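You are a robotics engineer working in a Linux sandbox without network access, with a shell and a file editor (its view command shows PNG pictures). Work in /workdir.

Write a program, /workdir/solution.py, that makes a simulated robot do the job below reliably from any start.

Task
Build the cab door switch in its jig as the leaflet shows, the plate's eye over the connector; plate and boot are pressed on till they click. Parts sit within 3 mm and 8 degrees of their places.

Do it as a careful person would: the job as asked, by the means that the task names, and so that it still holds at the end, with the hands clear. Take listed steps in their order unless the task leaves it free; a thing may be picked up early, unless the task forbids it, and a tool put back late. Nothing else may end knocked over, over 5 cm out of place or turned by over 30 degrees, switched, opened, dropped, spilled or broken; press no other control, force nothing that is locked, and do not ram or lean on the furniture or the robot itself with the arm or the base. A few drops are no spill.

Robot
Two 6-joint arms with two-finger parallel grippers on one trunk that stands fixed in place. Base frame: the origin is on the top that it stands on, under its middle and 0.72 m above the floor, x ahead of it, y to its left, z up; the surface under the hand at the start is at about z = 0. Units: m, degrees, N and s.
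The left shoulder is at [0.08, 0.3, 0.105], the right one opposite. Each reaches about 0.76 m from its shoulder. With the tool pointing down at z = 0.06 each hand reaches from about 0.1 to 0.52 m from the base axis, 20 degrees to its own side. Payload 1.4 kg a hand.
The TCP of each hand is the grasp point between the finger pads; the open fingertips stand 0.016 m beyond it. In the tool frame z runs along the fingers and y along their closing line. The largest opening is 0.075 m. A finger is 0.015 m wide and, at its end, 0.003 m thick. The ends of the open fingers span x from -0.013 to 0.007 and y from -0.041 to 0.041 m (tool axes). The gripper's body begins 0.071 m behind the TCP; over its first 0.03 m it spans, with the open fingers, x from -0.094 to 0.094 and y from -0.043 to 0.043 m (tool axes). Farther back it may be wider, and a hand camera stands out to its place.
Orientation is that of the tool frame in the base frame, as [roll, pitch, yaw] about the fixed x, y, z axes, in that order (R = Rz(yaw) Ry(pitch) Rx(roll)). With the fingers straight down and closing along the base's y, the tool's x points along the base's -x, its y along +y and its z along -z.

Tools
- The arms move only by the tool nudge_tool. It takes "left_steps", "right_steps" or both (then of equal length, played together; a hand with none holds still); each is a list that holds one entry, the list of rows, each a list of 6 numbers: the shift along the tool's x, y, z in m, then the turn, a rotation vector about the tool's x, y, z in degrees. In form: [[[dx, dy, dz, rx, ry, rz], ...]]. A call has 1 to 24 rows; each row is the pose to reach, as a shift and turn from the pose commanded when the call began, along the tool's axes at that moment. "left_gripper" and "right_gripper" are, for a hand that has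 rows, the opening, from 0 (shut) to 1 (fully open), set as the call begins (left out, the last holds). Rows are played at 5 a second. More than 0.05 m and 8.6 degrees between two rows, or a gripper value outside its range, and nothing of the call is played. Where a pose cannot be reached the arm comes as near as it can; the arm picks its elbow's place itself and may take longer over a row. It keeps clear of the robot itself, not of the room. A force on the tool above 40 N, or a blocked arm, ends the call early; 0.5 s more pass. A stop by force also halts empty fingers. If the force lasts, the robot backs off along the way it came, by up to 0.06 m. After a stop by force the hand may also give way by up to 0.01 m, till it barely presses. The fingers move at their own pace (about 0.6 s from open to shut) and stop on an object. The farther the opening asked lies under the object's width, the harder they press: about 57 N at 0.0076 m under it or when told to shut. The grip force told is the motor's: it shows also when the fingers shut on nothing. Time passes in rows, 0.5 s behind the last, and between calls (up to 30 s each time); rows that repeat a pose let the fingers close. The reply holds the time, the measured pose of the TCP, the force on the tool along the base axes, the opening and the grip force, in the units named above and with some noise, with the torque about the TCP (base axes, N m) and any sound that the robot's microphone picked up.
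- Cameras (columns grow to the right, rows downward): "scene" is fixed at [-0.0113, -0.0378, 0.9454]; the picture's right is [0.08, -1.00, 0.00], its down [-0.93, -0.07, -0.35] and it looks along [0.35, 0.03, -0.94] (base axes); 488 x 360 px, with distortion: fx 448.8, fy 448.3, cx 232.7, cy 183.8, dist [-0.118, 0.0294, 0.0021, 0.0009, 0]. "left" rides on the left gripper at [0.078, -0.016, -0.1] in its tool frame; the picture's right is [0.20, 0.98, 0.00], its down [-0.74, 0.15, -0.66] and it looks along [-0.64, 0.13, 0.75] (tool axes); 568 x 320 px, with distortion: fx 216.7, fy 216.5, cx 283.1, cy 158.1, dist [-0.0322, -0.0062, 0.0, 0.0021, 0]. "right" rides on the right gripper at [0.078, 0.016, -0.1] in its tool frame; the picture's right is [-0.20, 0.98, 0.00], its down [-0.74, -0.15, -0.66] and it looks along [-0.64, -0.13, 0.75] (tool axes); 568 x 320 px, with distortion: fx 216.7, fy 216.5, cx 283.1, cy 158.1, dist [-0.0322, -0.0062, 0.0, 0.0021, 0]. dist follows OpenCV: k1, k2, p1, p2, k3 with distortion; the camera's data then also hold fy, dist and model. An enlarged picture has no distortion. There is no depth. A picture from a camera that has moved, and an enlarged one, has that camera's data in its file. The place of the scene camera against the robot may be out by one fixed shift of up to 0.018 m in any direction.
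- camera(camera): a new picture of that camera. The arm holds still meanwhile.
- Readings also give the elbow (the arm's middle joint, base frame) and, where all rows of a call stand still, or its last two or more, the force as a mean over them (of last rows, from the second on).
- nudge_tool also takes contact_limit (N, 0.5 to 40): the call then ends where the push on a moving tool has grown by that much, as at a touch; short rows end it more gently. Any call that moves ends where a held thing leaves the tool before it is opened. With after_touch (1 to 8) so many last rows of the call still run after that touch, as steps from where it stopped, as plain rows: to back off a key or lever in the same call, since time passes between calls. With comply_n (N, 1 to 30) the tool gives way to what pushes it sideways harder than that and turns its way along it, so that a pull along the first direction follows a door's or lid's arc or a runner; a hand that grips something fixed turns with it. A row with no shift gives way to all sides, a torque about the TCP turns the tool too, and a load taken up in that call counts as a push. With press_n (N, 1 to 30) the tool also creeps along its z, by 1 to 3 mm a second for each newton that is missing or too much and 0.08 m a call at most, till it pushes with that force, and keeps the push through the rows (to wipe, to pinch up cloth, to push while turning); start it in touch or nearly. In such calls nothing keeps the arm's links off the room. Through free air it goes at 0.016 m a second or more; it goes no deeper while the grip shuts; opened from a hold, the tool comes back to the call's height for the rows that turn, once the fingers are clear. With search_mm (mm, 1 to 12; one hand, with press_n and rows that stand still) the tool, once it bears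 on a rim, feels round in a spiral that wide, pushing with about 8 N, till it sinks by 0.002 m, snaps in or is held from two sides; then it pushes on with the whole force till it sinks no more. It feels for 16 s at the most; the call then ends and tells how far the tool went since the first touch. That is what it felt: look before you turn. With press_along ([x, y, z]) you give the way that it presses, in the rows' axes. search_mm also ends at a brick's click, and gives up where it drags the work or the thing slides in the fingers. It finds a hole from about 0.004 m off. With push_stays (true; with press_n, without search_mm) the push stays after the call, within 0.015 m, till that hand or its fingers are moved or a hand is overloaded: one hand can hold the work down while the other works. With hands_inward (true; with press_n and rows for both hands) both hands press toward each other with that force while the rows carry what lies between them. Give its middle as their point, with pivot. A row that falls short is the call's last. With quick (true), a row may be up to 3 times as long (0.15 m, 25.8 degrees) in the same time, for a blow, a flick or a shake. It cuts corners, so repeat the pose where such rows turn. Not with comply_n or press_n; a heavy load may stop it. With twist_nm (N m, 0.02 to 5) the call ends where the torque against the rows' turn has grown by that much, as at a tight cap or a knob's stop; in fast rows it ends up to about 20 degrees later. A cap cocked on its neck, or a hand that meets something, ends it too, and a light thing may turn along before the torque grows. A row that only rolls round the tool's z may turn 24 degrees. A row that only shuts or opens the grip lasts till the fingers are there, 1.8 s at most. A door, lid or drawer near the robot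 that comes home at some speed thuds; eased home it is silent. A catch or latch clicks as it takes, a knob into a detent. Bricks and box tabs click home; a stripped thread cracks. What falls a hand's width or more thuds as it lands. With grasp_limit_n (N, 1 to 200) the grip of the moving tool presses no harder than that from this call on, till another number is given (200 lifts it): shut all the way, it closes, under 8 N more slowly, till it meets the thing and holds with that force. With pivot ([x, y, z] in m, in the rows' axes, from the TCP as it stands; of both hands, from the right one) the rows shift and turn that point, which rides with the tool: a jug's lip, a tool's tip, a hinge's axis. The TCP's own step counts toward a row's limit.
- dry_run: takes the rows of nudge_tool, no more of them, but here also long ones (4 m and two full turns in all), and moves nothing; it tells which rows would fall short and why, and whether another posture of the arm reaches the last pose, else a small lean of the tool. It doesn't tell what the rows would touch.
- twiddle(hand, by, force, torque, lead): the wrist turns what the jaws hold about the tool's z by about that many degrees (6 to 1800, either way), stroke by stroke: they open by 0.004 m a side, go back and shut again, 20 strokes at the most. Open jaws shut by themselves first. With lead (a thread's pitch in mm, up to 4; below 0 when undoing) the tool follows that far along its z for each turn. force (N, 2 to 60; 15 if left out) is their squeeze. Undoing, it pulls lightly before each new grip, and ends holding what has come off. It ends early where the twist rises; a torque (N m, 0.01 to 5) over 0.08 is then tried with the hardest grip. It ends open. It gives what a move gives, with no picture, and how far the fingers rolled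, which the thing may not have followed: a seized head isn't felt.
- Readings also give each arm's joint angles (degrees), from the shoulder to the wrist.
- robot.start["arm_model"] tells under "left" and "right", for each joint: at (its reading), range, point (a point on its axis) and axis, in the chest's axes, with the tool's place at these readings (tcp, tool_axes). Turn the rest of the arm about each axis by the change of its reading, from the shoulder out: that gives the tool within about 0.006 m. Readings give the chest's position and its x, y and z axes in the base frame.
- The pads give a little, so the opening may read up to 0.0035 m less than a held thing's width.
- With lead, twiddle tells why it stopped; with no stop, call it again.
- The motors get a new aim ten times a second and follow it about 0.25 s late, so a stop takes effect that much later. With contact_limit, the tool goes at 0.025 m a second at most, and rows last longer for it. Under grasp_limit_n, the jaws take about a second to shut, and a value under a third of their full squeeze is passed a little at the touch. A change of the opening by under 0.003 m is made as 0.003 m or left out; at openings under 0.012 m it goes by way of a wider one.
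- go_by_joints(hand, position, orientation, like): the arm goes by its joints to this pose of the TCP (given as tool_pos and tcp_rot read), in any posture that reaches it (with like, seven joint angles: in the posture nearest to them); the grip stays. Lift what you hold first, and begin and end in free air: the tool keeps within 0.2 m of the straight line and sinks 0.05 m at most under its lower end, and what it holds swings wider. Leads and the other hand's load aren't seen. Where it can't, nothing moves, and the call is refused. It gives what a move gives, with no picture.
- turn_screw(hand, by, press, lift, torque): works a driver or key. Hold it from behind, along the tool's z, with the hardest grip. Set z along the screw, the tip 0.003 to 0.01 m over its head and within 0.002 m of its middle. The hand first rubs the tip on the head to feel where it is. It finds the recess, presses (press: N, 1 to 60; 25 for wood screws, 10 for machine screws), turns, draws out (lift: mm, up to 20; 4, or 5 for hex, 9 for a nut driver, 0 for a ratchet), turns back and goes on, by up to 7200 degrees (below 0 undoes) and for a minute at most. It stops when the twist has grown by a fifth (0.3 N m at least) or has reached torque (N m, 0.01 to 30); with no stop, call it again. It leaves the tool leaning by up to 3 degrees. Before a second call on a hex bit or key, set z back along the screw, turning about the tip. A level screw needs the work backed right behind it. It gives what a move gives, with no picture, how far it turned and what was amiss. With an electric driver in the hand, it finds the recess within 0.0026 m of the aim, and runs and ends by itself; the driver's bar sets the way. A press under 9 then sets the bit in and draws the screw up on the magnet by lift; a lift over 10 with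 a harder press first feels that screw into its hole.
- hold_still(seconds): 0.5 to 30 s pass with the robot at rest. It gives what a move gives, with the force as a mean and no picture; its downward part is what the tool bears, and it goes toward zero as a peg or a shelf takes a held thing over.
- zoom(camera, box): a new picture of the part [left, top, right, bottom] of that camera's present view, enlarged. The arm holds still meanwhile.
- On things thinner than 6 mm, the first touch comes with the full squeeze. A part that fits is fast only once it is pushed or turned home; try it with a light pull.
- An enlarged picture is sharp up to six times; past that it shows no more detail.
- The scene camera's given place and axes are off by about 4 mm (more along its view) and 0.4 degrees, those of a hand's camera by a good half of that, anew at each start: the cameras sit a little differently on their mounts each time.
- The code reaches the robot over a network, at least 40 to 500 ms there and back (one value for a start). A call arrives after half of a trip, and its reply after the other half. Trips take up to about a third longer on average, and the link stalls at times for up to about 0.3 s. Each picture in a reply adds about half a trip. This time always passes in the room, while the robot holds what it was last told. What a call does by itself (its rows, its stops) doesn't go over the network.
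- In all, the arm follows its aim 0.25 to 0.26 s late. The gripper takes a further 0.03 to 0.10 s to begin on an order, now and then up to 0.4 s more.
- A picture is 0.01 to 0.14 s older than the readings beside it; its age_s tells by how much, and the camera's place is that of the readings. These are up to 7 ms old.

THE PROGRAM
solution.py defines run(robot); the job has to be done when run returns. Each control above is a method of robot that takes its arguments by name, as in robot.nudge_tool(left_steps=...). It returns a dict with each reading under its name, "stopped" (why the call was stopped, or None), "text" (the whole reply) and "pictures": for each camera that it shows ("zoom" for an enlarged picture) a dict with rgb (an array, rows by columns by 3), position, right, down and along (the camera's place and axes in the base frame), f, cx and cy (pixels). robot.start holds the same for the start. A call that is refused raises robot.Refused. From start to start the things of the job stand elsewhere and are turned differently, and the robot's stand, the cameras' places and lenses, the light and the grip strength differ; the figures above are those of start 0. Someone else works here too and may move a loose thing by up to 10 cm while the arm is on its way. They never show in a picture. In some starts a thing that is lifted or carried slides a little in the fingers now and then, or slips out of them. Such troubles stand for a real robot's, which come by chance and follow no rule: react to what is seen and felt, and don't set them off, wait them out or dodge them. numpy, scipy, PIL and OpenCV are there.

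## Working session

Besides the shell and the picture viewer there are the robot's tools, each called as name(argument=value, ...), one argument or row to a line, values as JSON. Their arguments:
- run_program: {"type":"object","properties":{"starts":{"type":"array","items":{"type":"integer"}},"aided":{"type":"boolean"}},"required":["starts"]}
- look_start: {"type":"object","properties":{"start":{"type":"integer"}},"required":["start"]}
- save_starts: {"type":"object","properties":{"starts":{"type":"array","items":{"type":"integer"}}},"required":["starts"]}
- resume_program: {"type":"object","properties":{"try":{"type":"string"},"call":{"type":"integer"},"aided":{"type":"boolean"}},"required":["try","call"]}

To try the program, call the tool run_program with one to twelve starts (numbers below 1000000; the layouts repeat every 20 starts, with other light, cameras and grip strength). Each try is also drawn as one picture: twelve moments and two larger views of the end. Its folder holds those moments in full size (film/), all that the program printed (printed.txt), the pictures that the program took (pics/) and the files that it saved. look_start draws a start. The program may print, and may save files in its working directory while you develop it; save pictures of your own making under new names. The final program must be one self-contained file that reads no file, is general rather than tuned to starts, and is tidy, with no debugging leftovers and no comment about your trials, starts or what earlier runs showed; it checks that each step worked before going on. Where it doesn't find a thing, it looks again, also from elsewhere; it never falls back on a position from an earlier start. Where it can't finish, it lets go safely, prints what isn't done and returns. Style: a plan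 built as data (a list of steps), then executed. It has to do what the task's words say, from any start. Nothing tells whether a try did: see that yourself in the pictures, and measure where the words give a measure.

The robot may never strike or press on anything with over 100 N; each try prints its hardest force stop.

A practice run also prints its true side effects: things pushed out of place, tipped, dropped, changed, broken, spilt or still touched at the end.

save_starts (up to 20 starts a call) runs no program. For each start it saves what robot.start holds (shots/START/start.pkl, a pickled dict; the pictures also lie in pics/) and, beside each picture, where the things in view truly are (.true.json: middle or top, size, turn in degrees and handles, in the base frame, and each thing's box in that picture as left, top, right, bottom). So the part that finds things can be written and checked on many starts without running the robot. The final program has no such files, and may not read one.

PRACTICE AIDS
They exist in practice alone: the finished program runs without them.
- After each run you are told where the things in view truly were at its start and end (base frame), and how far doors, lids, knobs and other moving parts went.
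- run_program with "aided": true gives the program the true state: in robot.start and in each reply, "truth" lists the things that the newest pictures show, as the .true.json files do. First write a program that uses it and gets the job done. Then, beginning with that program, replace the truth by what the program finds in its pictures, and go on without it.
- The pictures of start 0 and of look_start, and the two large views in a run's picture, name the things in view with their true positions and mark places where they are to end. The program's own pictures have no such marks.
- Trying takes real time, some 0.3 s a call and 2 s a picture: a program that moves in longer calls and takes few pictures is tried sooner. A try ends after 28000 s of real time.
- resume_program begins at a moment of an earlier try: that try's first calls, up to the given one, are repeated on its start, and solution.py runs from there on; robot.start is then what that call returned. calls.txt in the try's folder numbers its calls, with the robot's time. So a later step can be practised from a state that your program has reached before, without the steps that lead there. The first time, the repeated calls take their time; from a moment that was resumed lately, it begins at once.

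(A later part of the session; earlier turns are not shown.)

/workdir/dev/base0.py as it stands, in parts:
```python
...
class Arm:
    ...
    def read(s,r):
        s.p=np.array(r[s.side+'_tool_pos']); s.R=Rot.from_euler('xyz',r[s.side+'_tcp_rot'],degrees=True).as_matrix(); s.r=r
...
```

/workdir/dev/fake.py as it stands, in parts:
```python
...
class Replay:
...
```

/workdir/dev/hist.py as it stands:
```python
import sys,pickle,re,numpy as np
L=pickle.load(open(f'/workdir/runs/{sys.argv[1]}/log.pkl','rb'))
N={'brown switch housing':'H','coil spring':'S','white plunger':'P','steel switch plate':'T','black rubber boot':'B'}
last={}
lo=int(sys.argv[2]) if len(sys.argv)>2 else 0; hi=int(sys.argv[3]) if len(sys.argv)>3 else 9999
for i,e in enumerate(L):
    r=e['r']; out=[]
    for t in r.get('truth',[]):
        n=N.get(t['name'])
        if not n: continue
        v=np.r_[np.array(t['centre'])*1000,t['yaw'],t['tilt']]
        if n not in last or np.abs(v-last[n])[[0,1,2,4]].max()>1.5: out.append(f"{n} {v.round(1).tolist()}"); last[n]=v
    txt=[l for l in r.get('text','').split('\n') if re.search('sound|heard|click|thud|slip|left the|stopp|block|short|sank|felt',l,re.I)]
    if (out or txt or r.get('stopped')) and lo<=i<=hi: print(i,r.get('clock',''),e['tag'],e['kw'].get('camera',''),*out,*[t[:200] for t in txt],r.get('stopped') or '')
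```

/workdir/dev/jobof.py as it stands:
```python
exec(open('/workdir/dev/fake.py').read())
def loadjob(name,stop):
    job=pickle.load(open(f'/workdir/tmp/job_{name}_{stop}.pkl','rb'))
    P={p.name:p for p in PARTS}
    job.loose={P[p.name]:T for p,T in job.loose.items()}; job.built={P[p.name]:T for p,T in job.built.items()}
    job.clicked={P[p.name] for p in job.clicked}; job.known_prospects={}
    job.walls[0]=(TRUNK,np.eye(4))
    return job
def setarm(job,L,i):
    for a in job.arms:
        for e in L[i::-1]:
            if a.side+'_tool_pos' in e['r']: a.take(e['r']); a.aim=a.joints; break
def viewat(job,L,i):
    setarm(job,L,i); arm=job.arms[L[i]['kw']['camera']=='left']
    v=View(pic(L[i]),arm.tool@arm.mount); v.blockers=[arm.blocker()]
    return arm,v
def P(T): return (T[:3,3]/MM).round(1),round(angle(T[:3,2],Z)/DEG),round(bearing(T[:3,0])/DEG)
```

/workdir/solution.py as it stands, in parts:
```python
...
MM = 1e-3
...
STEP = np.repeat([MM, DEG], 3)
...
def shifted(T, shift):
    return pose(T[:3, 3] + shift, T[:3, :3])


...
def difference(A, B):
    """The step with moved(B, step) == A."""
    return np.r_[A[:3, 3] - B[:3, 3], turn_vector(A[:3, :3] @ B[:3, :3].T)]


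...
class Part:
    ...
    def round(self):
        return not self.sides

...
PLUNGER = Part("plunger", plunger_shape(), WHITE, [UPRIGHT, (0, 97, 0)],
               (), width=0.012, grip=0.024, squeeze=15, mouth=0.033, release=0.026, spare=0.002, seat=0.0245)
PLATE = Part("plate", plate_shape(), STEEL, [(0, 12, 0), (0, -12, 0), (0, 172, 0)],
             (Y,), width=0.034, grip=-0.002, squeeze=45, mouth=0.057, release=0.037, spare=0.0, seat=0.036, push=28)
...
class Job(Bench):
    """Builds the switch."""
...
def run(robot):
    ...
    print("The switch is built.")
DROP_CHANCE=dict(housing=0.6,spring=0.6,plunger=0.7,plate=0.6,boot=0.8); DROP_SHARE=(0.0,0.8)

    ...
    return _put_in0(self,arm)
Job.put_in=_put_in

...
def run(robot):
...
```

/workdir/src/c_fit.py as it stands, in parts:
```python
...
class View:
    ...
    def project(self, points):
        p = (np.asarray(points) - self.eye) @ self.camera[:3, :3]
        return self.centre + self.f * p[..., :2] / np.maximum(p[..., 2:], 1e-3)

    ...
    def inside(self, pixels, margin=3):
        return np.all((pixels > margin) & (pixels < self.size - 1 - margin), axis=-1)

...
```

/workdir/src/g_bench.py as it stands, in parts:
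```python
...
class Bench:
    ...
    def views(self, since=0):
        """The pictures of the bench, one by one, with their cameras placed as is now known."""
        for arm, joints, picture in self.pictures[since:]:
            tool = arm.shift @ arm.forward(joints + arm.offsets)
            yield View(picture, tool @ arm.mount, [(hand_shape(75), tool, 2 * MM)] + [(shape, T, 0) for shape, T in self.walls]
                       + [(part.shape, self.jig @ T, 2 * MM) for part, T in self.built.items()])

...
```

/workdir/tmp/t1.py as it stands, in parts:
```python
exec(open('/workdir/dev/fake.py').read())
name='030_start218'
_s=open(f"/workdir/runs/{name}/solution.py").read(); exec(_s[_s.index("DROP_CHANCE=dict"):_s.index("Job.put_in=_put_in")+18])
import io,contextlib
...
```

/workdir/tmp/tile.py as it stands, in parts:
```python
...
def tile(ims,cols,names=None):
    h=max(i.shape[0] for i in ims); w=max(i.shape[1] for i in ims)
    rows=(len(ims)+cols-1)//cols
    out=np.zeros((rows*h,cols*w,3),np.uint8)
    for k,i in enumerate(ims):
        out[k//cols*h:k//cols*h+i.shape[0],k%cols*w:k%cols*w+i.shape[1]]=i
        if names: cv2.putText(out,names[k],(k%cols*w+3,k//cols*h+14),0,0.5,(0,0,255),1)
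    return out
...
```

run_program(
  starts=[212,216,217,218,219,220,221,222],
  aided=true,
)

```text
start 212: the program ran to its end; ended at 778 s after 458 calls; force stops 0; side effects: none; picture: runs/031_start212/film.png
truly, at the start (base frame, m): brown switch housing middle [0.197, -0.151, 0.018], turned 81.0 degrees; coil spring middle [0.3, -0.094, 0.013], turned -131.0 degrees; white plunger middle [0.309, 0.071, 0.015], turned 145.0 degrees; steel switch plate middle [0.282, -0.009, 0.009], turned 17.0 degrees; black rubber boot middle [0.208, -0.081, 0.011], turned 165.0 degrees; grey switch cover middle [0.301, 0.256, 0.008], turned -16.0 degrees; grey switch cover middle [0.292, 0.331, 0.008], turned 6.0 degrees; red thumb screw middle [0.318, 0.44, 0.024], turned -90.0 degrees; red thumb screw middle [0.318, 0.48, 0.024], turned -90.0 degrees; leaflet middle [0.487, 0.5, 0.133], turned -90.0 degrees; grey switch cover middle [0.191, 0.258, 0.008], turned 11.0 degrees; screw holder middle [0.318, 0.5, 0.008], turned -90.0 degrees; grey switch cover middle [0.182, 0.323, 0.008], turned -10.0 degrees; small kit board middle [0.238, 0.145, 0.011], turned -90.0 degrees; red thumb screw middle [0.318, 0.52, 0.024], turned -90.0 degrees; leaflet middle [0.483, -0.013, 0.133], turned -92.0 degrees
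truly, at the end (base frame, m): brown switch housing middle [0.218, 0.012, 0.03], turned -90.0 degrees; steel switch plate middle [0.218, 0.002, 0.047], turned -90.0 degrees; black rubber boot middle [0.218, 0.02, 0.061], turned -151.0 degrees; grey switch cover middle [0.182, 0.323, 0.008], turned -10.0 degrees; grey switch cover middle [0.292, 0.331, 0.008], turned 6.0 degrees; grey switch cover middle [0.191, 0.258, 0.008], turned 11.0 degrees; grey switch cover middle [0.301, 0.256, 0.008], turned -16.0 degrees; red thumb screw middle [0.318, 0.44, 0.024], turned -90.0 degrees; red thumb screw middle [0.318, 0.48, 0.024], turned -90.0 degrees; small kit board middle [0.238, 0.145, 0.011], turned -90.0 degrees; screw holder middle [0.318, 0.5, 0.008], turned -90.0 degrees; red thumb screw middle [0.318, 0.52, 0.024], turned -90.0 degrees; leaflet middle [0.487, 0.5, 0.133], turned -90.0 degrees; switch carrier middle [0.243, 0.7, 0.008], turned -90.0 degrees; blue door switch middle [0.309, 0.691, 0.018], turned -90.0 degrees; leaflet middle [0.483, -0.013, 0.133], turned -92.0 degrees
truly, parts that move: boot tip slides from 0 (shut) to 4 (open) mm: 0 at the start, 0 to 0 on the way, 0 at the end
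troubles 4 The switch is built.
calls 459 pics 136 cpu 105

start 216: the program ran to its end; ended at 662 s after 444 calls; force stops 0; side effects: none; picture: runs/031_start216/film.png
truly, at the start (base frame, m): brown switch housing middle [0.187, -0.143, 0.018], turned -101.0 degrees; coil spring middle [0.245, -0.128, 0.013], turned -120.0 degrees; white plunger middle [0.226, 0.004, 0.015], turned -22.0 degrees; steel switch plate middle [0.368, 0.181, 0.006], turned -131.0 degrees; black rubber boot middle [0.384, -0.01, 0.011], turned -52.0 degrees; boot tip middle [0.378, 0.28, 0.018], slid to 0.0 (shut 0.0, open 0.004); grey switch cover middle [0.392, 0.281, 0.008], turned 6.0 degrees; boot tip middle [0.403, 0.231, 0.018], slid to 0.0 (shut 0.0, open 0.004); red thumb screw middle [0.418, 0.39, 0.024], turned -90.0 degrees; grey switch cover middle [0.416, 0.226, 0.008], turned -22.0 degrees; red thumb screw middle [0.418, 0.43, 0.024], turned -90.0 degrees; grey switch cover middle [0.282, 0.273, 0.008], turned -10.0 degrees; grey switch cover middle [0.291, 0.208, 0.008], turned 11.0 degrees; screw holder middle [0.418, 0.45, 0.008], turned -90.0 degrees; red thumb screw middle [0.418, 0.47, 0.024], turned -90.0 degrees; small kit board middle [0.342, 0.122, 0.011], turned -96.0 degrees
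truly, at the end (base frame, m): brown switch housing middle [0.318, -0.038, 0.03], turned -90.0 degrees; steel switch plate middle [0.318, -0.048, 0.047], turned -90.0 degrees; black rubber boot middle [0.318, -0.03, 0.061], turned -47.0 degrees; grey switch cover middle [0.282, 0.273, 0.008], turned -10.0 degrees; grey switch cover middle [0.291, 0.208, 0.008], turned 11.0 degrees; boot tip middle [0.378, 0.28, 0.018], slid to 0.0 (shut 0.0, open 0.004); grey switch cover middle [0.392, 0.281, 0.008], turned 6.0 degrees; red thumb screw middle [0.418, 0.39, 0.024], turned -90.0 degrees; boot tip middle [0.403, 0.231, 0.018], slid to 0.0 (shut 0.0, open 0.004); red thumb screw middle [0.418, 0.43, 0.024], turned -90.0 degrees; grey switch cover middle [0.416, 0.226, 0.008], turned -22.0 degrees; red thumb screw middle [0.418, 0.47, 0.024], turned -90.0 degrees; screw holder middle [0.418, 0.45, 0.008], turned -90.0 degrees; small kit board middle [0.342, 0.125, 0.011], turned -94.0 degrees; blue door switch middle [0.277, 0.641, 0.018], turned -90.0 degrees; switch plunger middle [0.321, 0.655, 0.038], slid to 0.0 (shut 0.0, open 0.008)
truly, parts that move: boot tip slides from 0 (shut) to 4 (open) mm: 0 at the start, 0 to 0 on the way, 0 at the end; switch plunger slides from 0 (shut) to 8 (open) mm: 0 at the start, 0 to 0 on the way, 0 at the end
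  return _methods._mean(a, axis=axis, dtype=dtype,
  ret = ret.dtype.type(ret / rcount)
troubles 6 The switch is built.
calls 445 pics 137 cpu 174

start 217: the program ran to its end; ended at 999 s after 564 calls; force stops 0; side effects: none; picture: runs/031_start217/film.png
truly, at the start (base frame, m): brown switch housing middle [0.443, -0.083, 0.018], turned 110.0 degrees; coil spring middle [0.446, 0.207, 0.013], turned 52.0 degrees; white plunger middle [0.329, -0.077, 0.015], turned 20.0 degrees; steel switch plate middle [0.226, 0.161, 0.006], turned 63.0 degrees; black rubber boot middle [0.242, 0.035, 0.011], turned -25.0 degrees; boot tip middle [0.388, 0.31, 0.018], slid to 0.0 (shut 0.0, open 0.004); grey switch cover middle [0.401, 0.306, 0.008], turned -16.0 degrees; boot tip middle [0.378, 0.38, 0.018], slid to 0.0 (shut 0.0, open 0.004); grey switch cover middle [0.392, 0.381, 0.008], turned 6.0 degrees; grey switch cover middle [0.291, 0.308, 0.008], turned 11.0 degrees; small kit board middle [0.338, 0.195, 0.011], turned -90.0 degrees; grey switch cover middle [0.282, 0.373, 0.008], turned -10.0 degrees; red thumb screw middle [0.418, 0.49, 0.024], turned -90.0 degrees; red thumb screw middle [0.418, 0.53, 0.024], turned -90.0 degrees; screw holder middle [0.418, 0.55, 0.008], turned -90.0 degrees; red thumb screw middle [0.418, 0.57, 0.024], turned -90.0 degrees
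truly, at the end (base frame, m): brown switch housing middle [0.318, 0.062, 0.03], turned -90.0 degrees; coil spring middle [0.318, 0.07, 0.031], turned 117.0 degrees; steel switch plate middle [0.318, 0.052, 0.047], turned -90.0 degrees; black rubber boot middle [0.318, 0.07, 0.061], turned 6.0 degrees; grey switch cover middle [0.282, 0.373, 0.008], turned -10.0 degrees; grey switch cover middle [0.291, 0.308, 0.008], turned 11.0 degrees; boot tip middle [0.378, 0.38, 0.018], slid to 0.0 (shut 0.0, open 0.004); boot tip middle [0.388, 0.31, 0.018], slid to 0.0 (shut 0.0, open 0.004); grey switch cover middle [0.392, 0.381, 0.008], turned 6.0 degrees; small kit board middle [0.338, 0.195, 0.011], turned -90.0 degrees; grey switch cover middle [0.401, 0.306, 0.008], turned -16.0 degrees; red thumb screw middle [0.418, 0.49, 0.024], turned -90.0 degrees; red thumb screw middle [0.418, 0.53, 0.024], turned -90.0 degrees; screw holder middle [0.418, 0.55, 0.008], turned -90.0 degrees; red thumb screw middle [0.418, 0.57, 0.024], turned -90.0 degrees; leaflet middle [0.587, 0.55, 0.133], turned -90.0 degrees
truly, parts that move: boot tip slides from 0 (shut) to 4 (open) mm: 0 at the start, 0 to 0 on the way, 0 at the end
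troubles 4 The switch is built.
calls 565 pics 165 cpu 337

start 218: the program ran to its end; ended at 641 s after 386 calls; force stops 0; side effects: none; picture: runs/031_start218/film.png
truly, at the start (base frame, m): brown switch housing middle [0.14, -0.025, 0.018], turned -141.0 degrees; coil spring middle [0.254, 0.259, 0.013], turned 91.0 degrees; white plunger middle [0.308, -0.038, 0.015], turned -96.0 degrees; steel switch plate middle [0.196, 0.061, 0.006], turned -158.0 degrees; black rubber boot middle [0.267, -0.117, 0.011], turned -5.0 degrees; boot tip middle [0.338, 0.31, 0.018], slid to 0.0 (shut 0.0, open 0.004); grey switch cover middle [0.351, 0.306, 0.008], turned -16.0 degrees; boot tip middle [0.328, 0.38, 0.018], slid to 0.0 (shut 0.0, open 0.004); grey switch cover middle [0.342, 0.381, 0.008], turned 6.0 degrees; small kit board middle [0.288, 0.195, 0.011], turned -90.0 degrees; grey switch cover middle [0.241, 0.308, 0.008], turned 11.0 degrees; boot tip middle [0.228, 0.305, 0.018], slid to 0.0 (shut 0.0, open 0.004); grey switch cover middle [0.232, 0.373, 0.008], turned -10.0 degrees; red thumb screw middle [0.368, 0.49, 0.024], turned -90.0 degrees; red thumb screw middle [0.368, 0.53, 0.024], turned -90.0 degrees; screw holder middle [0.368, 0.55, 0.008], turned -90.0 degrees
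truly, at the end (base frame, m): brown switch housing middle [0.268, 0.062, 0.03], turned -90.0 degrees; steel switch plate middle [0.268, 0.052, 0.047], turned -91.0 degrees; black rubber boot middle [0.268, 0.07, 0.061], turned -28.0 degrees; boot tip middle [0.228, 0.305, 0.018], slid to 0.0 (shut 0.0, open 0.004); grey switch cover middle [0.241, 0.308, 0.008], turned 11.0 degrees; grey switch cover middle [0.232, 0.373, 0.008], turned -10.0 degrees; boot tip middle [0.328, 0.38, 0.018], slid to 0.0 (shut 0.0, open 0.004); boot tip middle [0.338, 0.31, 0.018], slid to 0.0 (shut 0.0, open 0.004); grey switch cover middle [0.342, 0.381, 0.008], turned 6.0 degrees; grey switch cover middle [0.351, 0.306, 0.008], turned -16.0 degrees; small kit board middle [0.288, 0.195, 0.011], turned -90.0 degrees; red thumb screw middle [0.368, 0.49, 0.024], turned -90.0 degrees; red thumb screw middle [0.368, 0.53, 0.024], turned -90.0 degrees; screw holder middle [0.368, 0.55, 0.008], turned -90.0 degrees; red thumb screw middle [0.368, 0.57, 0.024], turned -90.0 degrees; leaflet middle [0.537, 0.55, 0.133], turned -90.0 degrees
truly, parts that move: boot tip slides from 0 (shut) to 4 (open) mm: 0 at the start, 0 to 0 on the way, 0 at the end
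troubles 2 The switch is built.
calls 387 pics 116 cpu 98

start 219: the program ran to its end; ended at 1099 s after 681 calls; force stops 0; side effects: none; picture: runs/031_start219/film.png
truly, at the start (base frame, m): brown switch housing middle [0.301, 0.081, 0.018], turned 7.0 degrees; coil spring middle [0.397, 0.099, 0.023], turned 20.0 degrees; white plunger middle [0.391, -0.045, 0.015], turned 87.0 degrees; steel switch plate middle [0.283, 0.151, 0.006], turned -136.0 degrees; black rubber boot middle [0.31, -0.154, 0.011], turned -70.0 degrees; boot tip middle [0.378, 0.28, 0.018], slid to 0.0 (shut 0.0, open 0.004); grey switch cover middle [0.392, 0.281, 0.008], turned 6.0 degrees; red thumb screw middle [0.418, 0.39, 0.024], turned -90.0 degrees; boot tip middle [0.325, 0.198, 0.018], slid to 0.0 (shut 0.0, open 0.004); grey switch cover middle [0.339, 0.196, 0.008], turned -9.0 degrees; red thumb screw middle [0.418, 0.43, 0.024], turned -90.0 degrees; grey switch cover middle [0.282, 0.273, 0.008], turned -10.0 degrees; screw holder middle [0.418, 0.45, 0.008], turned -90.0 degrees; red thumb screw middle [0.418, 0.47, 0.024], turned -90.0 degrees; grey switch cover middle [0.23, 0.185, 0.008], turned 18.0 degrees; boot tip middle [0.216, 0.18, 0.018], slid to 0.0 (shut 0.0, open 0.004)
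truly, at the end (base frame, m): brown switch housing middle [0.318, -0.038, 0.03], turned -90.0 degrees; coil spring middle [0.317, -0.029, 0.031], turned 43.0 degrees; white plunger middle [0.253, -0.09, 0.007], turned 151.0 degrees; steel switch plate middle [0.318, -0.048, 0.047], turned -90.0 degrees; black rubber boot middle [0.318, -0.03, 0.061], turned 48.0 degrees; grey switch cover middle [0.282, 0.273, 0.008], turned -10.0 degrees; boot tip middle [0.378, 0.28, 0.018], slid to 0.0 (shut 0.0, open 0.004); boot tip middle [0.325, 0.198, 0.018], slid to 0.0 (shut 0.0, open 0.004); grey switch cover middle [0.392, 0.281, 0.008], turned 6.0 degrees; grey switch cover middle [0.339, 0.196, 0.008], turned -9.0 degrees; red thumb screw middle [0.418, 0.39, 0.024], turned -90.0 degrees; red thumb screw middle [0.418, 0.43, 0.024], turned -90.0 degrees; red thumb screw middle [0.418, 0.47, 0.024], turned -90.0 degrees; screw holder middle [0.418, 0.45, 0.008], turned -90.0 degrees; small kit board middle [0.401, 0.083, 0.011], turned -84.0 degrees; switch plunger middle [0.321, 0.655, 0.038], slid to 0.0 (shut 0.0, open 0.008)
truly, parts that move: boot tip slides from 0 (shut) to 4 (open) mm: 0 at the start, 0 to 0 on the way, 0 at the end; switch plunger slides from 0 (shut) to 8 (open) mm: 0 at the start, 0 to 0 on the way, 0 at the end
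  return _methods._mean(a, axis=axis, dtype=dtype,
  ret = ret.dtype.type(ret / rcount)
troubles 7 The switch is built.
calls 682 pics 212 cpu 650

start 220: the program ran to its end; ended at 688 s after 354 calls; force stops 0; side effects: none; picture: runs/031_start220/film.png
truly, at the start (base frame, m): brown switch housing middle [0.293, -0.046, 0.018], turned -62.0 degrees; coil spring middle [0.441, 0.177, 0.013], turned -111.0 degrees; white plunger middle [0.44, 0.074, 0.015], turned -130.0 degrees; steel switch plate middle [0.186, -0.009, 0.006], turned -108.0 degrees; black rubber boot middle [0.169, -0.113, 0.011], turned -22.0 degrees; boot tip middle [0.388, 0.31, 0.018], slid to 0.0 (shut 0.0, open 0.004); grey switch cover middle [0.401, 0.306, 0.008], turned -16.0 degrees; boot tip middle [0.378, 0.38, 0.018], slid to 0.0 (shut 0.0, open 0.004); grey switch cover middle [0.392, 0.381, 0.008], turned 6.0 degrees; grey switch cover middle [0.291, 0.308, 0.008], turned 11.0 degrees; small kit board middle [0.338, 0.195, 0.011], turned -90.0 degrees; grey switch cover middle [0.282, 0.373, 0.008], turned -10.0 degrees; red thumb screw middle [0.418, 0.49, 0.024], turned -90.0 degrees; red thumb screw middle [0.418, 0.53, 0.024], turned -90.0 degrees; screw holder middle [0.418, 0.55, 0.008], turned -90.0 degrees; red thumb screw middle [0.418, 0.57, 0.024], turned -90.0 degrees
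truly, at the end (base frame, m): brown switch housing middle [0.318, 0.062, 0.03], turned -90.0 degrees; coil spring middle [0.318, 0.07, 0.031], turned -60.0 degrees; white plunger middle [0.318, 0.07, 0.052], turned -73.0 degrees; steel switch plate middle [0.318, 0.052, 0.047], turned -92.0 degrees; black rubber boot middle [0.318, 0.07, 0.061], turned 24.0 degrees; grey switch cover middle [0.282, 0.373, 0.008], turned -10.0 degrees; grey switch cover middle [0.291, 0.308, 0.008], turned 11.0 degrees; boot tip middle [0.378, 0.38, 0.018], slid to 0.0 (shut 0.0, open 0.004); boot tip middle [0.388, 0.31, 0.018], slid to 0.0 (shut 0.0, open 0.004); grey switch cover middle [0.392, 0.381, 0.008], turned 6.0 degrees; small kit board middle [0.338, 0.195, 0.011], turned -90.0 degrees; grey switch cover middle [0.401, 0.306, 0.008], turned -16.0 degrees; red thumb screw middle [0.418, 0.49, 0.024], turned -90.0 degrees; red thumb screw middle [0.418, 0.53, 0.024], turned -90.0 degrees; screw holder middle [0.418, 0.55, 0.008], turned -90.0 degrees; red thumb screw middle [0.418, 0.57, 0.024], turned -90.0 degrees
truly, parts that move: boot tip slides from 0 (shut) to 4 (open) mm: 0 at the start, 0 to 0 on the way, 0 at the end
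troubles 2 The switch is built.
calls 355 pics 108 cpu 74

start 221: the program ran to its end; ended at 779 s after 466 calls; force stops 0; side effects: none; picture: runs/031_start221/film.png
truly, at the start (base frame, m): brown switch housing middle [0.428, 0.032, 0.018], turned 155.0 degrees; coil spring middle [0.444, 0.199, 0.013], turned 51.0 degrees; white plunger middle [0.351, -0.123, 0.015], turned 57.0 degrees; steel switch plate middle [0.304, 0.185, 0.009], turned 45.0 degrees; black rubber boot middle [0.364, -0.178, 0.011], turned 117.0 degrees; boot tip middle [0.388, 0.31, 0.018], slid to 0.0 (shut 0.0, open 0.004); grey switch cover middle [0.401, 0.306, 0.008], turned -16.0 degrees; boot tip middle [0.378, 0.38, 0.018], slid to 0.0 (shut 0.0, open 0.004); grey switch cover middle [0.392, 0.381, 0.008], turned 6.0 degrees; small kit board middle [0.335, 0.228, 0.011], turned -75.0 degrees; grey switch cover middle [0.291, 0.308, 0.008], turned 11.0 degrees; grey switch cover middle [0.282, 0.373, 0.008], turned -10.0 degrees; red thumb screw middle [0.418, 0.49, 0.024], turned -90.0 degrees; red thumb screw middle [0.418, 0.53, 0.024], turned -90.0 degrees; screw holder middle [0.418, 0.55, 0.008], turned -90.0 degrees; red thumb screw middle [0.418, 0.57, 0.024], turned -90.0 degrees
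truly, at the end (base frame, m): brown switch housing middle [0.318, 0.062, 0.03], turned -90.0 degrees; coil spring middle [0.319, 0.071, 0.031], turned 31.0 degrees; steel switch plate middle [0.318, 0.052, 0.047], turned -90.0 degrees; black rubber boot middle [0.318, 0.07, 0.061], turned -153.0 degrees; grey switch cover middle [0.282, 0.373, 0.008], turned -10.0 degrees; grey switch cover middle [0.291, 0.308, 0.008], turned 11.0 degrees; small kit board middle [0.335, 0.228, 0.011], turned -75.0 degrees; boot tip middle [0.378, 0.38, 0.018], slid to 0.0 (shut 0.0, open 0.004); boot tip middle [0.388, 0.31, 0.018], slid to 0.0 (shut 0.0, open 0.004); grey switch cover middle [0.392, 0.381, 0.008], turned 6.0 degrees; grey switch cover middle [0.401, 0.306, 0.008], turned -16.0 degrees; red thumb screw middle [0.418, 0.49, 0.024], turned -90.0 degrees; red thumb screw middle [0.418, 0.53, 0.024], turned -90.0 degrees; screw holder middle [0.418, 0.55, 0.008], turned -90.0 degrees; red thumb screw middle [0.418, 0.57, 0.024], turned -90.0 degrees; leaflet middle [0.587, 0.55, 0.133], turned -90.0 degrees
truly, parts that move: boot tip slides from 0 (shut) to 4 (open) mm: 0 at the start, 0 to 0 on the way, 0 at the end
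troubles 3 The switch is built.
calls 467 pics 138 cpu 108

start 222: the program ran to its end; ended at 614 s after 425 calls; force stops 0; side effects: none; picture: runs/031_start222/film.png
truly, at the start (base frame, m): brown switch housing middle [0.19, 0.21, 0.018], turned -129.0 degrees; coil spring middle [0.292, -0.096, 0.013], turned 55.0 degrees; white plunger middle [0.242, -0.111, 0.015], turned 25.0 degrees; steel switch plate middle [0.338, 0.216, 0.006], turned -37.0 degrees; black rubber boot middle [0.178, -0.207, 0.011], turned 109.0 degrees; boot tip middle [0.377, 0.268, 0.018], slid to 0.0 (shut 0.0, open 0.004); grey switch cover middle [0.39, 0.266, 0.008], turned -7.0 degrees; boot tip middle [0.328, 0.33, 0.018], slid to 0.0 (shut 0.0, open 0.004); grey switch cover middle [0.342, 0.331, 0.008], turned 6.0 degrees; grey switch cover middle [0.282, 0.251, 0.008], turned 20.0 degrees; red thumb screw middle [0.368, 0.44, 0.024], turned -90.0 degrees; grey switch cover middle [0.232, 0.323, 0.008], turned -10.0 degrees; red thumb screw middle [0.368, 0.48, 0.024], turned -90.0 degrees; boot tip middle [0.218, 0.325, 0.018], slid to 0.0 (shut 0.0, open 0.004); small kit board middle [0.288, 0.145, 0.011], turned -90.0 degrees; screw holder middle [0.368, 0.5, 0.008], turned -90.0 degrees
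truly, at the end (base frame, m): brown switch housing middle [0.268, 0.012, 0.03], turned -90.0 degrees; steel switch plate middle [0.268, 0.002, 0.047], turned -90.0 degrees; black rubber boot middle [0.268, 0.02, 0.061], turned -179.0 degrees; boot tip middle [0.218, 0.325, 0.018], slid to 0.0 (shut 0.0, open 0.004); grey switch cover middle [0.232, 0.323, 0.008], turned -10.0 degrees; boot tip middle [0.328, 0.33, 0.018], slid to 0.0 (shut 0.0, open 0.004); grey switch cover middle [0.282, 0.251, 0.008], turned 20.0 degrees; grey switch cover middle [0.342, 0.331, 0.008], turned 6.0 degrees; boot tip middle [0.377, 0.268, 0.018], slid to 0.0 (shut 0.0, open 0.004); red thumb screw middle [0.368, 0.44, 0.024], turned -90.0 degrees; grey switch cover middle [0.39, 0.266, 0.008], turned -7.0 degrees; red thumb screw middle [0.368, 0.48, 0.024], turned -90.0 degrees; small kit board middle [0.288, 0.145, 0.011], turned -90.0 degrees; screw holder middle [0.368, 0.5, 0.008], turned -90.0 degrees; red thumb screw middle [0.368, 0.52, 0.024], turned -90.0 degrees; leaflet middle [0.537, 0.5, 0.133], turned -90.0 degrees
truly, parts that move: boot tip slides from 0 (shut) to 4 (open) mm: 0 at the start, 0 to 0 on the way, 0 at the end
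troubles 4 The switch is built.
calls 426 pics 128 cpu 130
```

```bash
cd /workdir; grep -n -E "INJECT|^  the |^put|^press|^take|^grasp|set down|!!|^sits|candidates" runs/031_start219/debug.txt | cut -c1-170 | sed -n '6,200p' | head -70; python3 dev/hist.py 031_start219 | grep " P \[" | cut -c1-120 | tail -12
```

```text
12:put the housing into the pocket 58.2 76.5
17:grasp housing left 0.14 [294.  83.  37.] tilt 1 head 6
44:sits housing [-0.  -0.6  0.6 -0.4  0.2 -0.7] False
45:put the spring into the bore 135.7 148.5
47:  the spring is not where it was seen
48:  candidates spring [(0.63, [404.0, 100.0, 8.0], 1), (0.55, [395.0, 101.0, 17.0], 92)]
53:grasp spring left 0.2 [397. 103.  42.] tilt 12 head -75
63:  INJECTED drop of spring [329.  -7.  71.]
64:  the spring has slipped out of the fingers
75:sits spring None False
76:  candidates spring [(0.26, [288.0, -62.0, 17.0], 90), (0.16, [283.0, 13.0, 17.0], 89)]
77:  candidates spring [(0.3, [302.0, -165.0, 8.0], 90), (0.27, [310.0, -159.0, 0.0], 2)]
78:  candidates spring []
79:  candidates spring [(0.79, [374.0, 55.0, 8.0], 0), (0.72, [395.0, 44.0, 6.0], 90)]
84:grasp spring left 0.19 [368.  58.  42.] tilt 12 head -75
110:sits spring [0. 0. 0. 0. 0. 0.] False
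111:put the plunger on the spring 289.0 298.2
116:grasp plunger right 0.13 [391. -44.  35.] tilt 0 head 30
126:  INJECTED drop of plunger [355. -36.  61.]
127:  the plunger has slipped out of the fingers
136:sits plunger None False
137:  candidates plunger []
138:  candidates plunger []
139:  candidates plunger []
140:  candidates plunger []
141:  candidates plunger []
142:  candidates plunger []
143:  candidates plunger [(0.43, [267.0, 133.0, -0.0], 1)]
144:  candidates plunger [(0.6, [384.0, -33.0, 9.0], 98), (0.43, [267.0, 133.0, -0.0], 1)]
145:  candidates plunger [(0.31, [217.0, 187.0, 2.0], 3)]
146:  candidates plunger [(0.31, [217.0, 187.0, 2.0], 3), (0.0, [-15.0, 54.0, 10.0], 97)]
147:  candidates plunger [(0.32, [265.0, 285.0, 1.0], 2)]
148:  candidates plunger [(0.32, [265.0, 285.0, 1.0], 2)]
149:  candidates plunger [(0.32, [265.0, 285.0, 1.0], 2), (0.24, [217.0, 187.0, 2.0], 3)]
150:  candidates plunger [(0.4, [384.0, -33.0, 9.0], 98), (0.32, [265.0, 285.0, 1.0], 2)]
151:  candidates plunger []
152:  candidates plunger []
153:  candidates plunger []
154:  candidates plunger [(0.24, [301.0, 1.0, 31.0], 122), (0.08, [284.0, 17.0, 29.0], 121)]
155:  candidates plunger [(0.24, [301.0, 1.0, 31.0], 122), (0.08, [284.0, 17.0, 29.0], 121)]
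156:  candidates plunger [(0.24, [284.0, -67.0, 32.0], 90), (0.24, [301.0, 1.0, 31.0], 122)]
157:  candidates plunger [(0.24, [284.0, -67.0, 32.0], 90), (0.24, [301.0, 1.0, 31.0], 122)]
158:  candidates plunger [(0.24, [284.0, -67.0, 32.0], 90), (0.24, [301.0, 1.0, 31.0], 122)]
159:  candidates plunger [(0.24, [284.0, -67.0, 32.0], 90), (0.24, [301.0, 1.0, 31.0], 122)]
160:  candidates plunger [(0.24, [284.0, -67.0, 32.0], 90), (0.24, [301.0, 1.0, 31.0], 122)]
161:  candidates plunger [(0.31, [382.0, -16.0, 20.0], 121), (0.3, [394.0, -27.0, 3.0], 47)]
162:  candidates plunger []
163:  candidates plunger [(0.37, [383.0, -33.0, 11.0], 97)]
164:  candidates plunger []
165:  candidates plunger []
166:  candidates plunger []
167:  candidates plunger [(0.44, [385.0, -36.0, 9.0], 97)]
168:  candidates plunger []
169:  candidates plunger []
170:  candidates plunger []
171:  candidates plunger [(0.67, [386.0, -34.0, 10.0], 97)]
176:grasp plunger left 4.18 [401.  -9.  18.] tilt 45 head -140
204:sits plunger [ 0.4  0.7  1.   0.2 -0.8  0. ] False
205:put the plate on, its eye over the connector 534.9 542.9
210:grasp plate left 1.6 [297. 167.  18.] tilt 0 head -136
220:  INJECTED drop of plate [321. -27.  98.]
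221:  the plate has slipped out of the fingers
230:sits plate None False
231:  candidates plate []
232:  candidates plate []
233:  candidates plate [(0.17, [288.0, -111.0, 34.0], 21)]
234:  candidates plate [(0.31, [293.0, -95.0, 20.0], 173), (0.26, [294.0, -94.0, 19.0], 173)]
235:  candidates plate []
236:  candidates plate []
237:  candidates plate [(0.39, [316.0, 13.0, 20.0], 6)]
345 539.5 nudge_tool  P [318.0, -29.0, 54.0, 134.0, 1.0] 
346 540.7 nudge_tool  P [318.0, -29.0, 52.0, 134.0, 0.0] 
374 574.3 nudge_tool  P [315.0, -36.0, 53.0, 147.0, 62.0] T [313.0, -5.0, 35.0, -95.0, 47.0] 
512 871.5 nudge_tool  P [318.0, -31.0, 54.0, 154.0, 90.0] T [321.0, -45.0, 58.0, -91.0, 1.0] 
514 874.4 nudge_tool  P [310.0, -42.0, 54.0, 146.0, 91.0] T [312.0, -57.0, 62.0, -91.0, 8.0] 
521 881.3 nudge_tool  P [317.0, -36.0, 53.0, 145.0, 86.0] T [325.0, -43.0, 59.0, -90.0, 3.0] 
522 883.2 nudge_tool  P [317.0, -34.0, 53.0, 146.0, 87.0] 
523 884.6 nudge_tool  P [307.0, -43.0, 54.0, 146.0, 100.0] T [308.0, -59.0, 62.0, -91.0, 4.0] 
530 891.4 nudge_tool  P [316.0, -35.0, 54.0, 144.0, 90.0] T [323.0, -44.0, 59.0, -90.0, 2.0] 
531 893.2 nudge_tool  P [316.0, -32.0, 53.0, 143.0, 88.0] T [323.0, -41.0, 59.0, -90.0, 2.0] 
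532 894.8 nudge_tool  P [308.0, -44.0, 54.0, 150.0, 105.0] T [310.0, -58.0, 64.0, -91.0, 7.0] 
534 896.9 nudge_tool  P [253.0, -90.0, 7.0, 151.0, 97.0] T [306.0, -62.0, 100.0, -91.0, 9.0] 
```

```bash
cd /workdir; export OMP_NUM_THREADS=1 OPENBLAS_NUM_THREADS=1; cat > tmp/t7.py <<'E'
exec(open('/workdir/dev/fake.py').read())
name=sys.argv[1]
_s=open(f"/workdir/runs/{name}/solution.py").read(); exec(_s[_s.index("DROP_CHANCE=dict"):_s.index("Job.put_in=_put_in")+18])
import io,contextlib
r=Replay(name); out=[]
def dump(self,tag):
    for a in self.arms: a.robot=None
    pickle.dump(self,open(f'/workdir/tmp/job_{name}_{tag}.pkl','wb'))
    for a in self.arms: a.robot=r
_l=Job.find_leaning
def fl(self,part,since,near):
    out.append(f'leaning {part.name} {r.i} {since}'); dump(self,r.i); return _l(self,part,since,near)
Job.find_leaning=fl
_f=Job.fit_at_jig
def f(self,part,views,guess,starts,spread):
    res=_f(self,part,views,guess,starts,spread)
    held=[a for a in self.arms if a.part is PLATE]
    if held:
        seat=self.seat(PLUNGER,PLUNGER.seat); _b=self.blockers
        self.blockers=lambda but=None: _b(but)+[(PLATE.shape,held[0].carried,1*MM)]
        v,fit=_f(self,PLUNGER,views,seat,[shifted(seat,k*MM*Z) for k in (0,-3,3,6,9)],np.array([1.5,1.5,3,3,3,3])*STEP)
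        del self.blockers
        out.append(f'{r.i} plunger {v:.2f} {fit.score:.2f} {fit.seen} {(difference(fit.pose,seat)/STEP).round(1)}')
    return res
Job.fit_at_jig=f
try:
    with contextlib.redirect_stdout(io.StringIO()): run(r)
except End as e: print(e)
print(name,*out,sep='\n')
E
(timeout 1500 python3 tmp/t7.py 031_start219 2>&1 | tail -24 > tmp/o1.txt & for s in 212 216 218 220 221 222; do timeout 500 python3 tmp/t7.py 031_start$s 2>&1 | grep -v -i "warn\|return\|ret =" | tail -6; done > tmp/o2.txt; wait); cat tmp/o1.txt tmp/o2.txt | cut -c1-150
```

```text
Still running in the background as job /tmp/bash_jobs.1000/59bd2958aa09 (pid 10306).
```

```bash
cat /tmp/bash_jobs.1000/59bd2958aa09/stdout
```

```text
numpy/_core/fromnumeric.py:3860: RuntimeWarning: Mean o
  return _methods._mean(a, axis=axis, dtype=dtype,
numpy/_core/_methods.py:144: RuntimeWarning: invalid va
  ret = ret.dtype.type(ret / rcount)
031_start219
leaning plunger 277 28
leaning plate 422 50
leaning plate 476 62
505 plunger 0.10 0.20 101 [-0.5 -0.  -3.3 -0.  -0.6 -0. ]
510 plunger 0.09 0.17 147 [-0.6  0.6  2.1 -0.7  0.1 -0. ]
516 plunger 0.08 0.35 103 [ 0.2 -0.8  5.1  0.4  0.7  0. ]
519 plunger 0.08 0.24 182 [-1.8  0.3  3.2  0.  -2.   0. ]
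525 plunger 0.00 0.32 50 [ 0.7 -0.1  0.6 -0.1  1.3 -0. ]
528 plunger 0.03 0.16 111 [-0.7  0.2 -0.5 -0.5 -0.9 -0. ]
568 plunger 0.00 0.08 60 [-0.4  0.2  1.3 -0.2 -0.9  0. ]
571 plunger 0.00 0.17 76 [ 0.8  0.1  1.9 -0.5 -0.2  0. ]
574 plunger 0.00 0.09 58 [-0.6 -0.1  1.   0.2 -0.9 -0. ]
031_start212
338 plunger 0.63 0.78 81 [-0.1  0.4  0.  -0.6 -0.3 -0. ]
342 plunger 0.64 0.78 74 [-0.2  0.6 -0.  -0.8  0.  -0. ]
031_start216
leaning plate 289 20
371 plunger 0.80 0.98 57 [-0.3  0.4  0.2 -0.3 -0.2  0. ]
375 plunger 0.78 0.96 56 [-0.3  0.1  0.1 -0.1  0.1 -0. ]
031_start218
leaning spring 171 18
277 plunger 0.59 0.86 57 [ 0.5  0.7  0.5 -1.1 -0.2 -0. ]
280 plunger 0.48 0.81 42 [ 0.5  0.9 -0.1 -1.3 -0.1 -0. ]
031_start220
274 plunger 0.40 0.64 74 [-0.8  1.  -0.1 -1.2  0.   0. ]
278 plunger 0.38 0.65 114 [-0.7  1.3  2.7 -1.6 -0.5 -0. ]
031_start221
321 plunger 0.64 0.76 72 [-0.9  0.1  0.8  0.5  0.1  0. ]
324 plunger 0.42 0.72 46 [-0.7 -0.1 -0.6  0.1 -0.6 -0. ]
031_start222
321 plunger 0.47 0.74 53 [-0.3  0.2  0.  -0.5 -0.3  0. ]
325 plunger 0.38 0.63 46 [-0.4  0.4 -0.  -0.5 -0.1  0. ]
```

```bash
cd /workdir; export OMP_NUM_THREADS=1 OPENBLAS_NUM_THREADS=1; sed -n '231,300p' runs/031_start219/debug.txt | grep -E "candidates|examine|grasp |^  the" | uniq | cut -c1-130 | tail -22; cat > tmp/t8.py <<'E'
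exec(open('/workdir/dev/jobof.py').read())
ims=[];names=[]
for stop,since,part,T0 in ((277,28,PLUNGER,None),(422,50,PLATE,None)):
    job=loadjob('031_start219',stop)
    place=np.array([388,-28,8] if part is PLUNGER else [313,-5,35])*MM
    for k,v in enumerate(job.views(since)):
        if v.inside(v.project(place)):
            c=v.project(place).astype(int); im=cv2.copyMakeBorder(v.rgb[:,:,::-1],90,90,140,140,cv2.BORDER_CONSTANT)[c[1]:c[1]+160,c[0]:c[0]+284]
            ims.append(cv2.resize(im,(568,320),interpolation=cv2.INTER_CUBIC)); names.append(f'{stop} {k}')
cv2.imwrite('/workdir/tmp/a.png',tile(ims[:9],3,names[:9]))
E
timeout 200 python3 tmp/t8.py 2>&1 | tail -3
```

```text
  candidates plate [(0.63, [317.0, 13.0, 24.0], 117), (0.42, [316.0, 13.0, 21.0], 8)]
  examine plate []
  the plate is not where it was seen
  candidates plate []
  candidates plate [(0.19, [295.0, -94.0, 10.0], 17)]
  candidates plate [(0.29, [293.0, -95.0, 20.0], 169), (0.24, [293.0, -94.0, 20.0], 170)]
  candidates plate []
  candidates plate [(0.37, [315.0, 12.0, 21.0], 18)]
  candidates plate [(0.37, [315.0, 12.0, 21.0], 18), (0.23, [317.0, 12.0, 20.0], 14)]
  candidates plate []
  candidates plate [(0.37, [315.0, 12.0, 21.0], 18), (0.17, [295.0, -94.0, 10.0], 17)]
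  candidates plate [(0.37, [315.0, 12.0, 21.0], 18), (0.23, [317.0, 12.0, 20.0], 14)]
  candidates plate [(0.29, [283.0, -21.0, 46.0], 86), (0.28, [280.0, -13.0, 31.0], 99)]
  candidates plate [(0.29, [280.0, -26.0, 50.0], 82), (0.28, [276.0, -13.0, 32.0], 94)]
  candidates plate [(0.5, [316.0, 11.0, 24.0], 47), (0.45, [314.0, 17.0, 31.0], 116)]
  examine plate [(0.69, [314.0, 9.0, 24.0], 47, -96)]
  examine plate [(0.73, [314.0, 9.0, 24.0], 47, -96)]
grasp plate right 0.61 [312.   8.  34.] tilt 0 head 84
  at grasp [  0.7  -1.7 -57.3   0.1   0.1   0.1] [0.4 0.4 0.1]
  at grasp [ -0.1   0.9 -51.5  -0.2   0.1  -0.1] [1.9 1.5 0.4]
  at grasp [  0.5   1.2 -29.9   0.    0.    0.1] [1.4 0.7 0.7]
  at grasp [-1.3 -0.1 -2.   0.1 -0.3 -0.3] [0.1 0.8 0.2]
```

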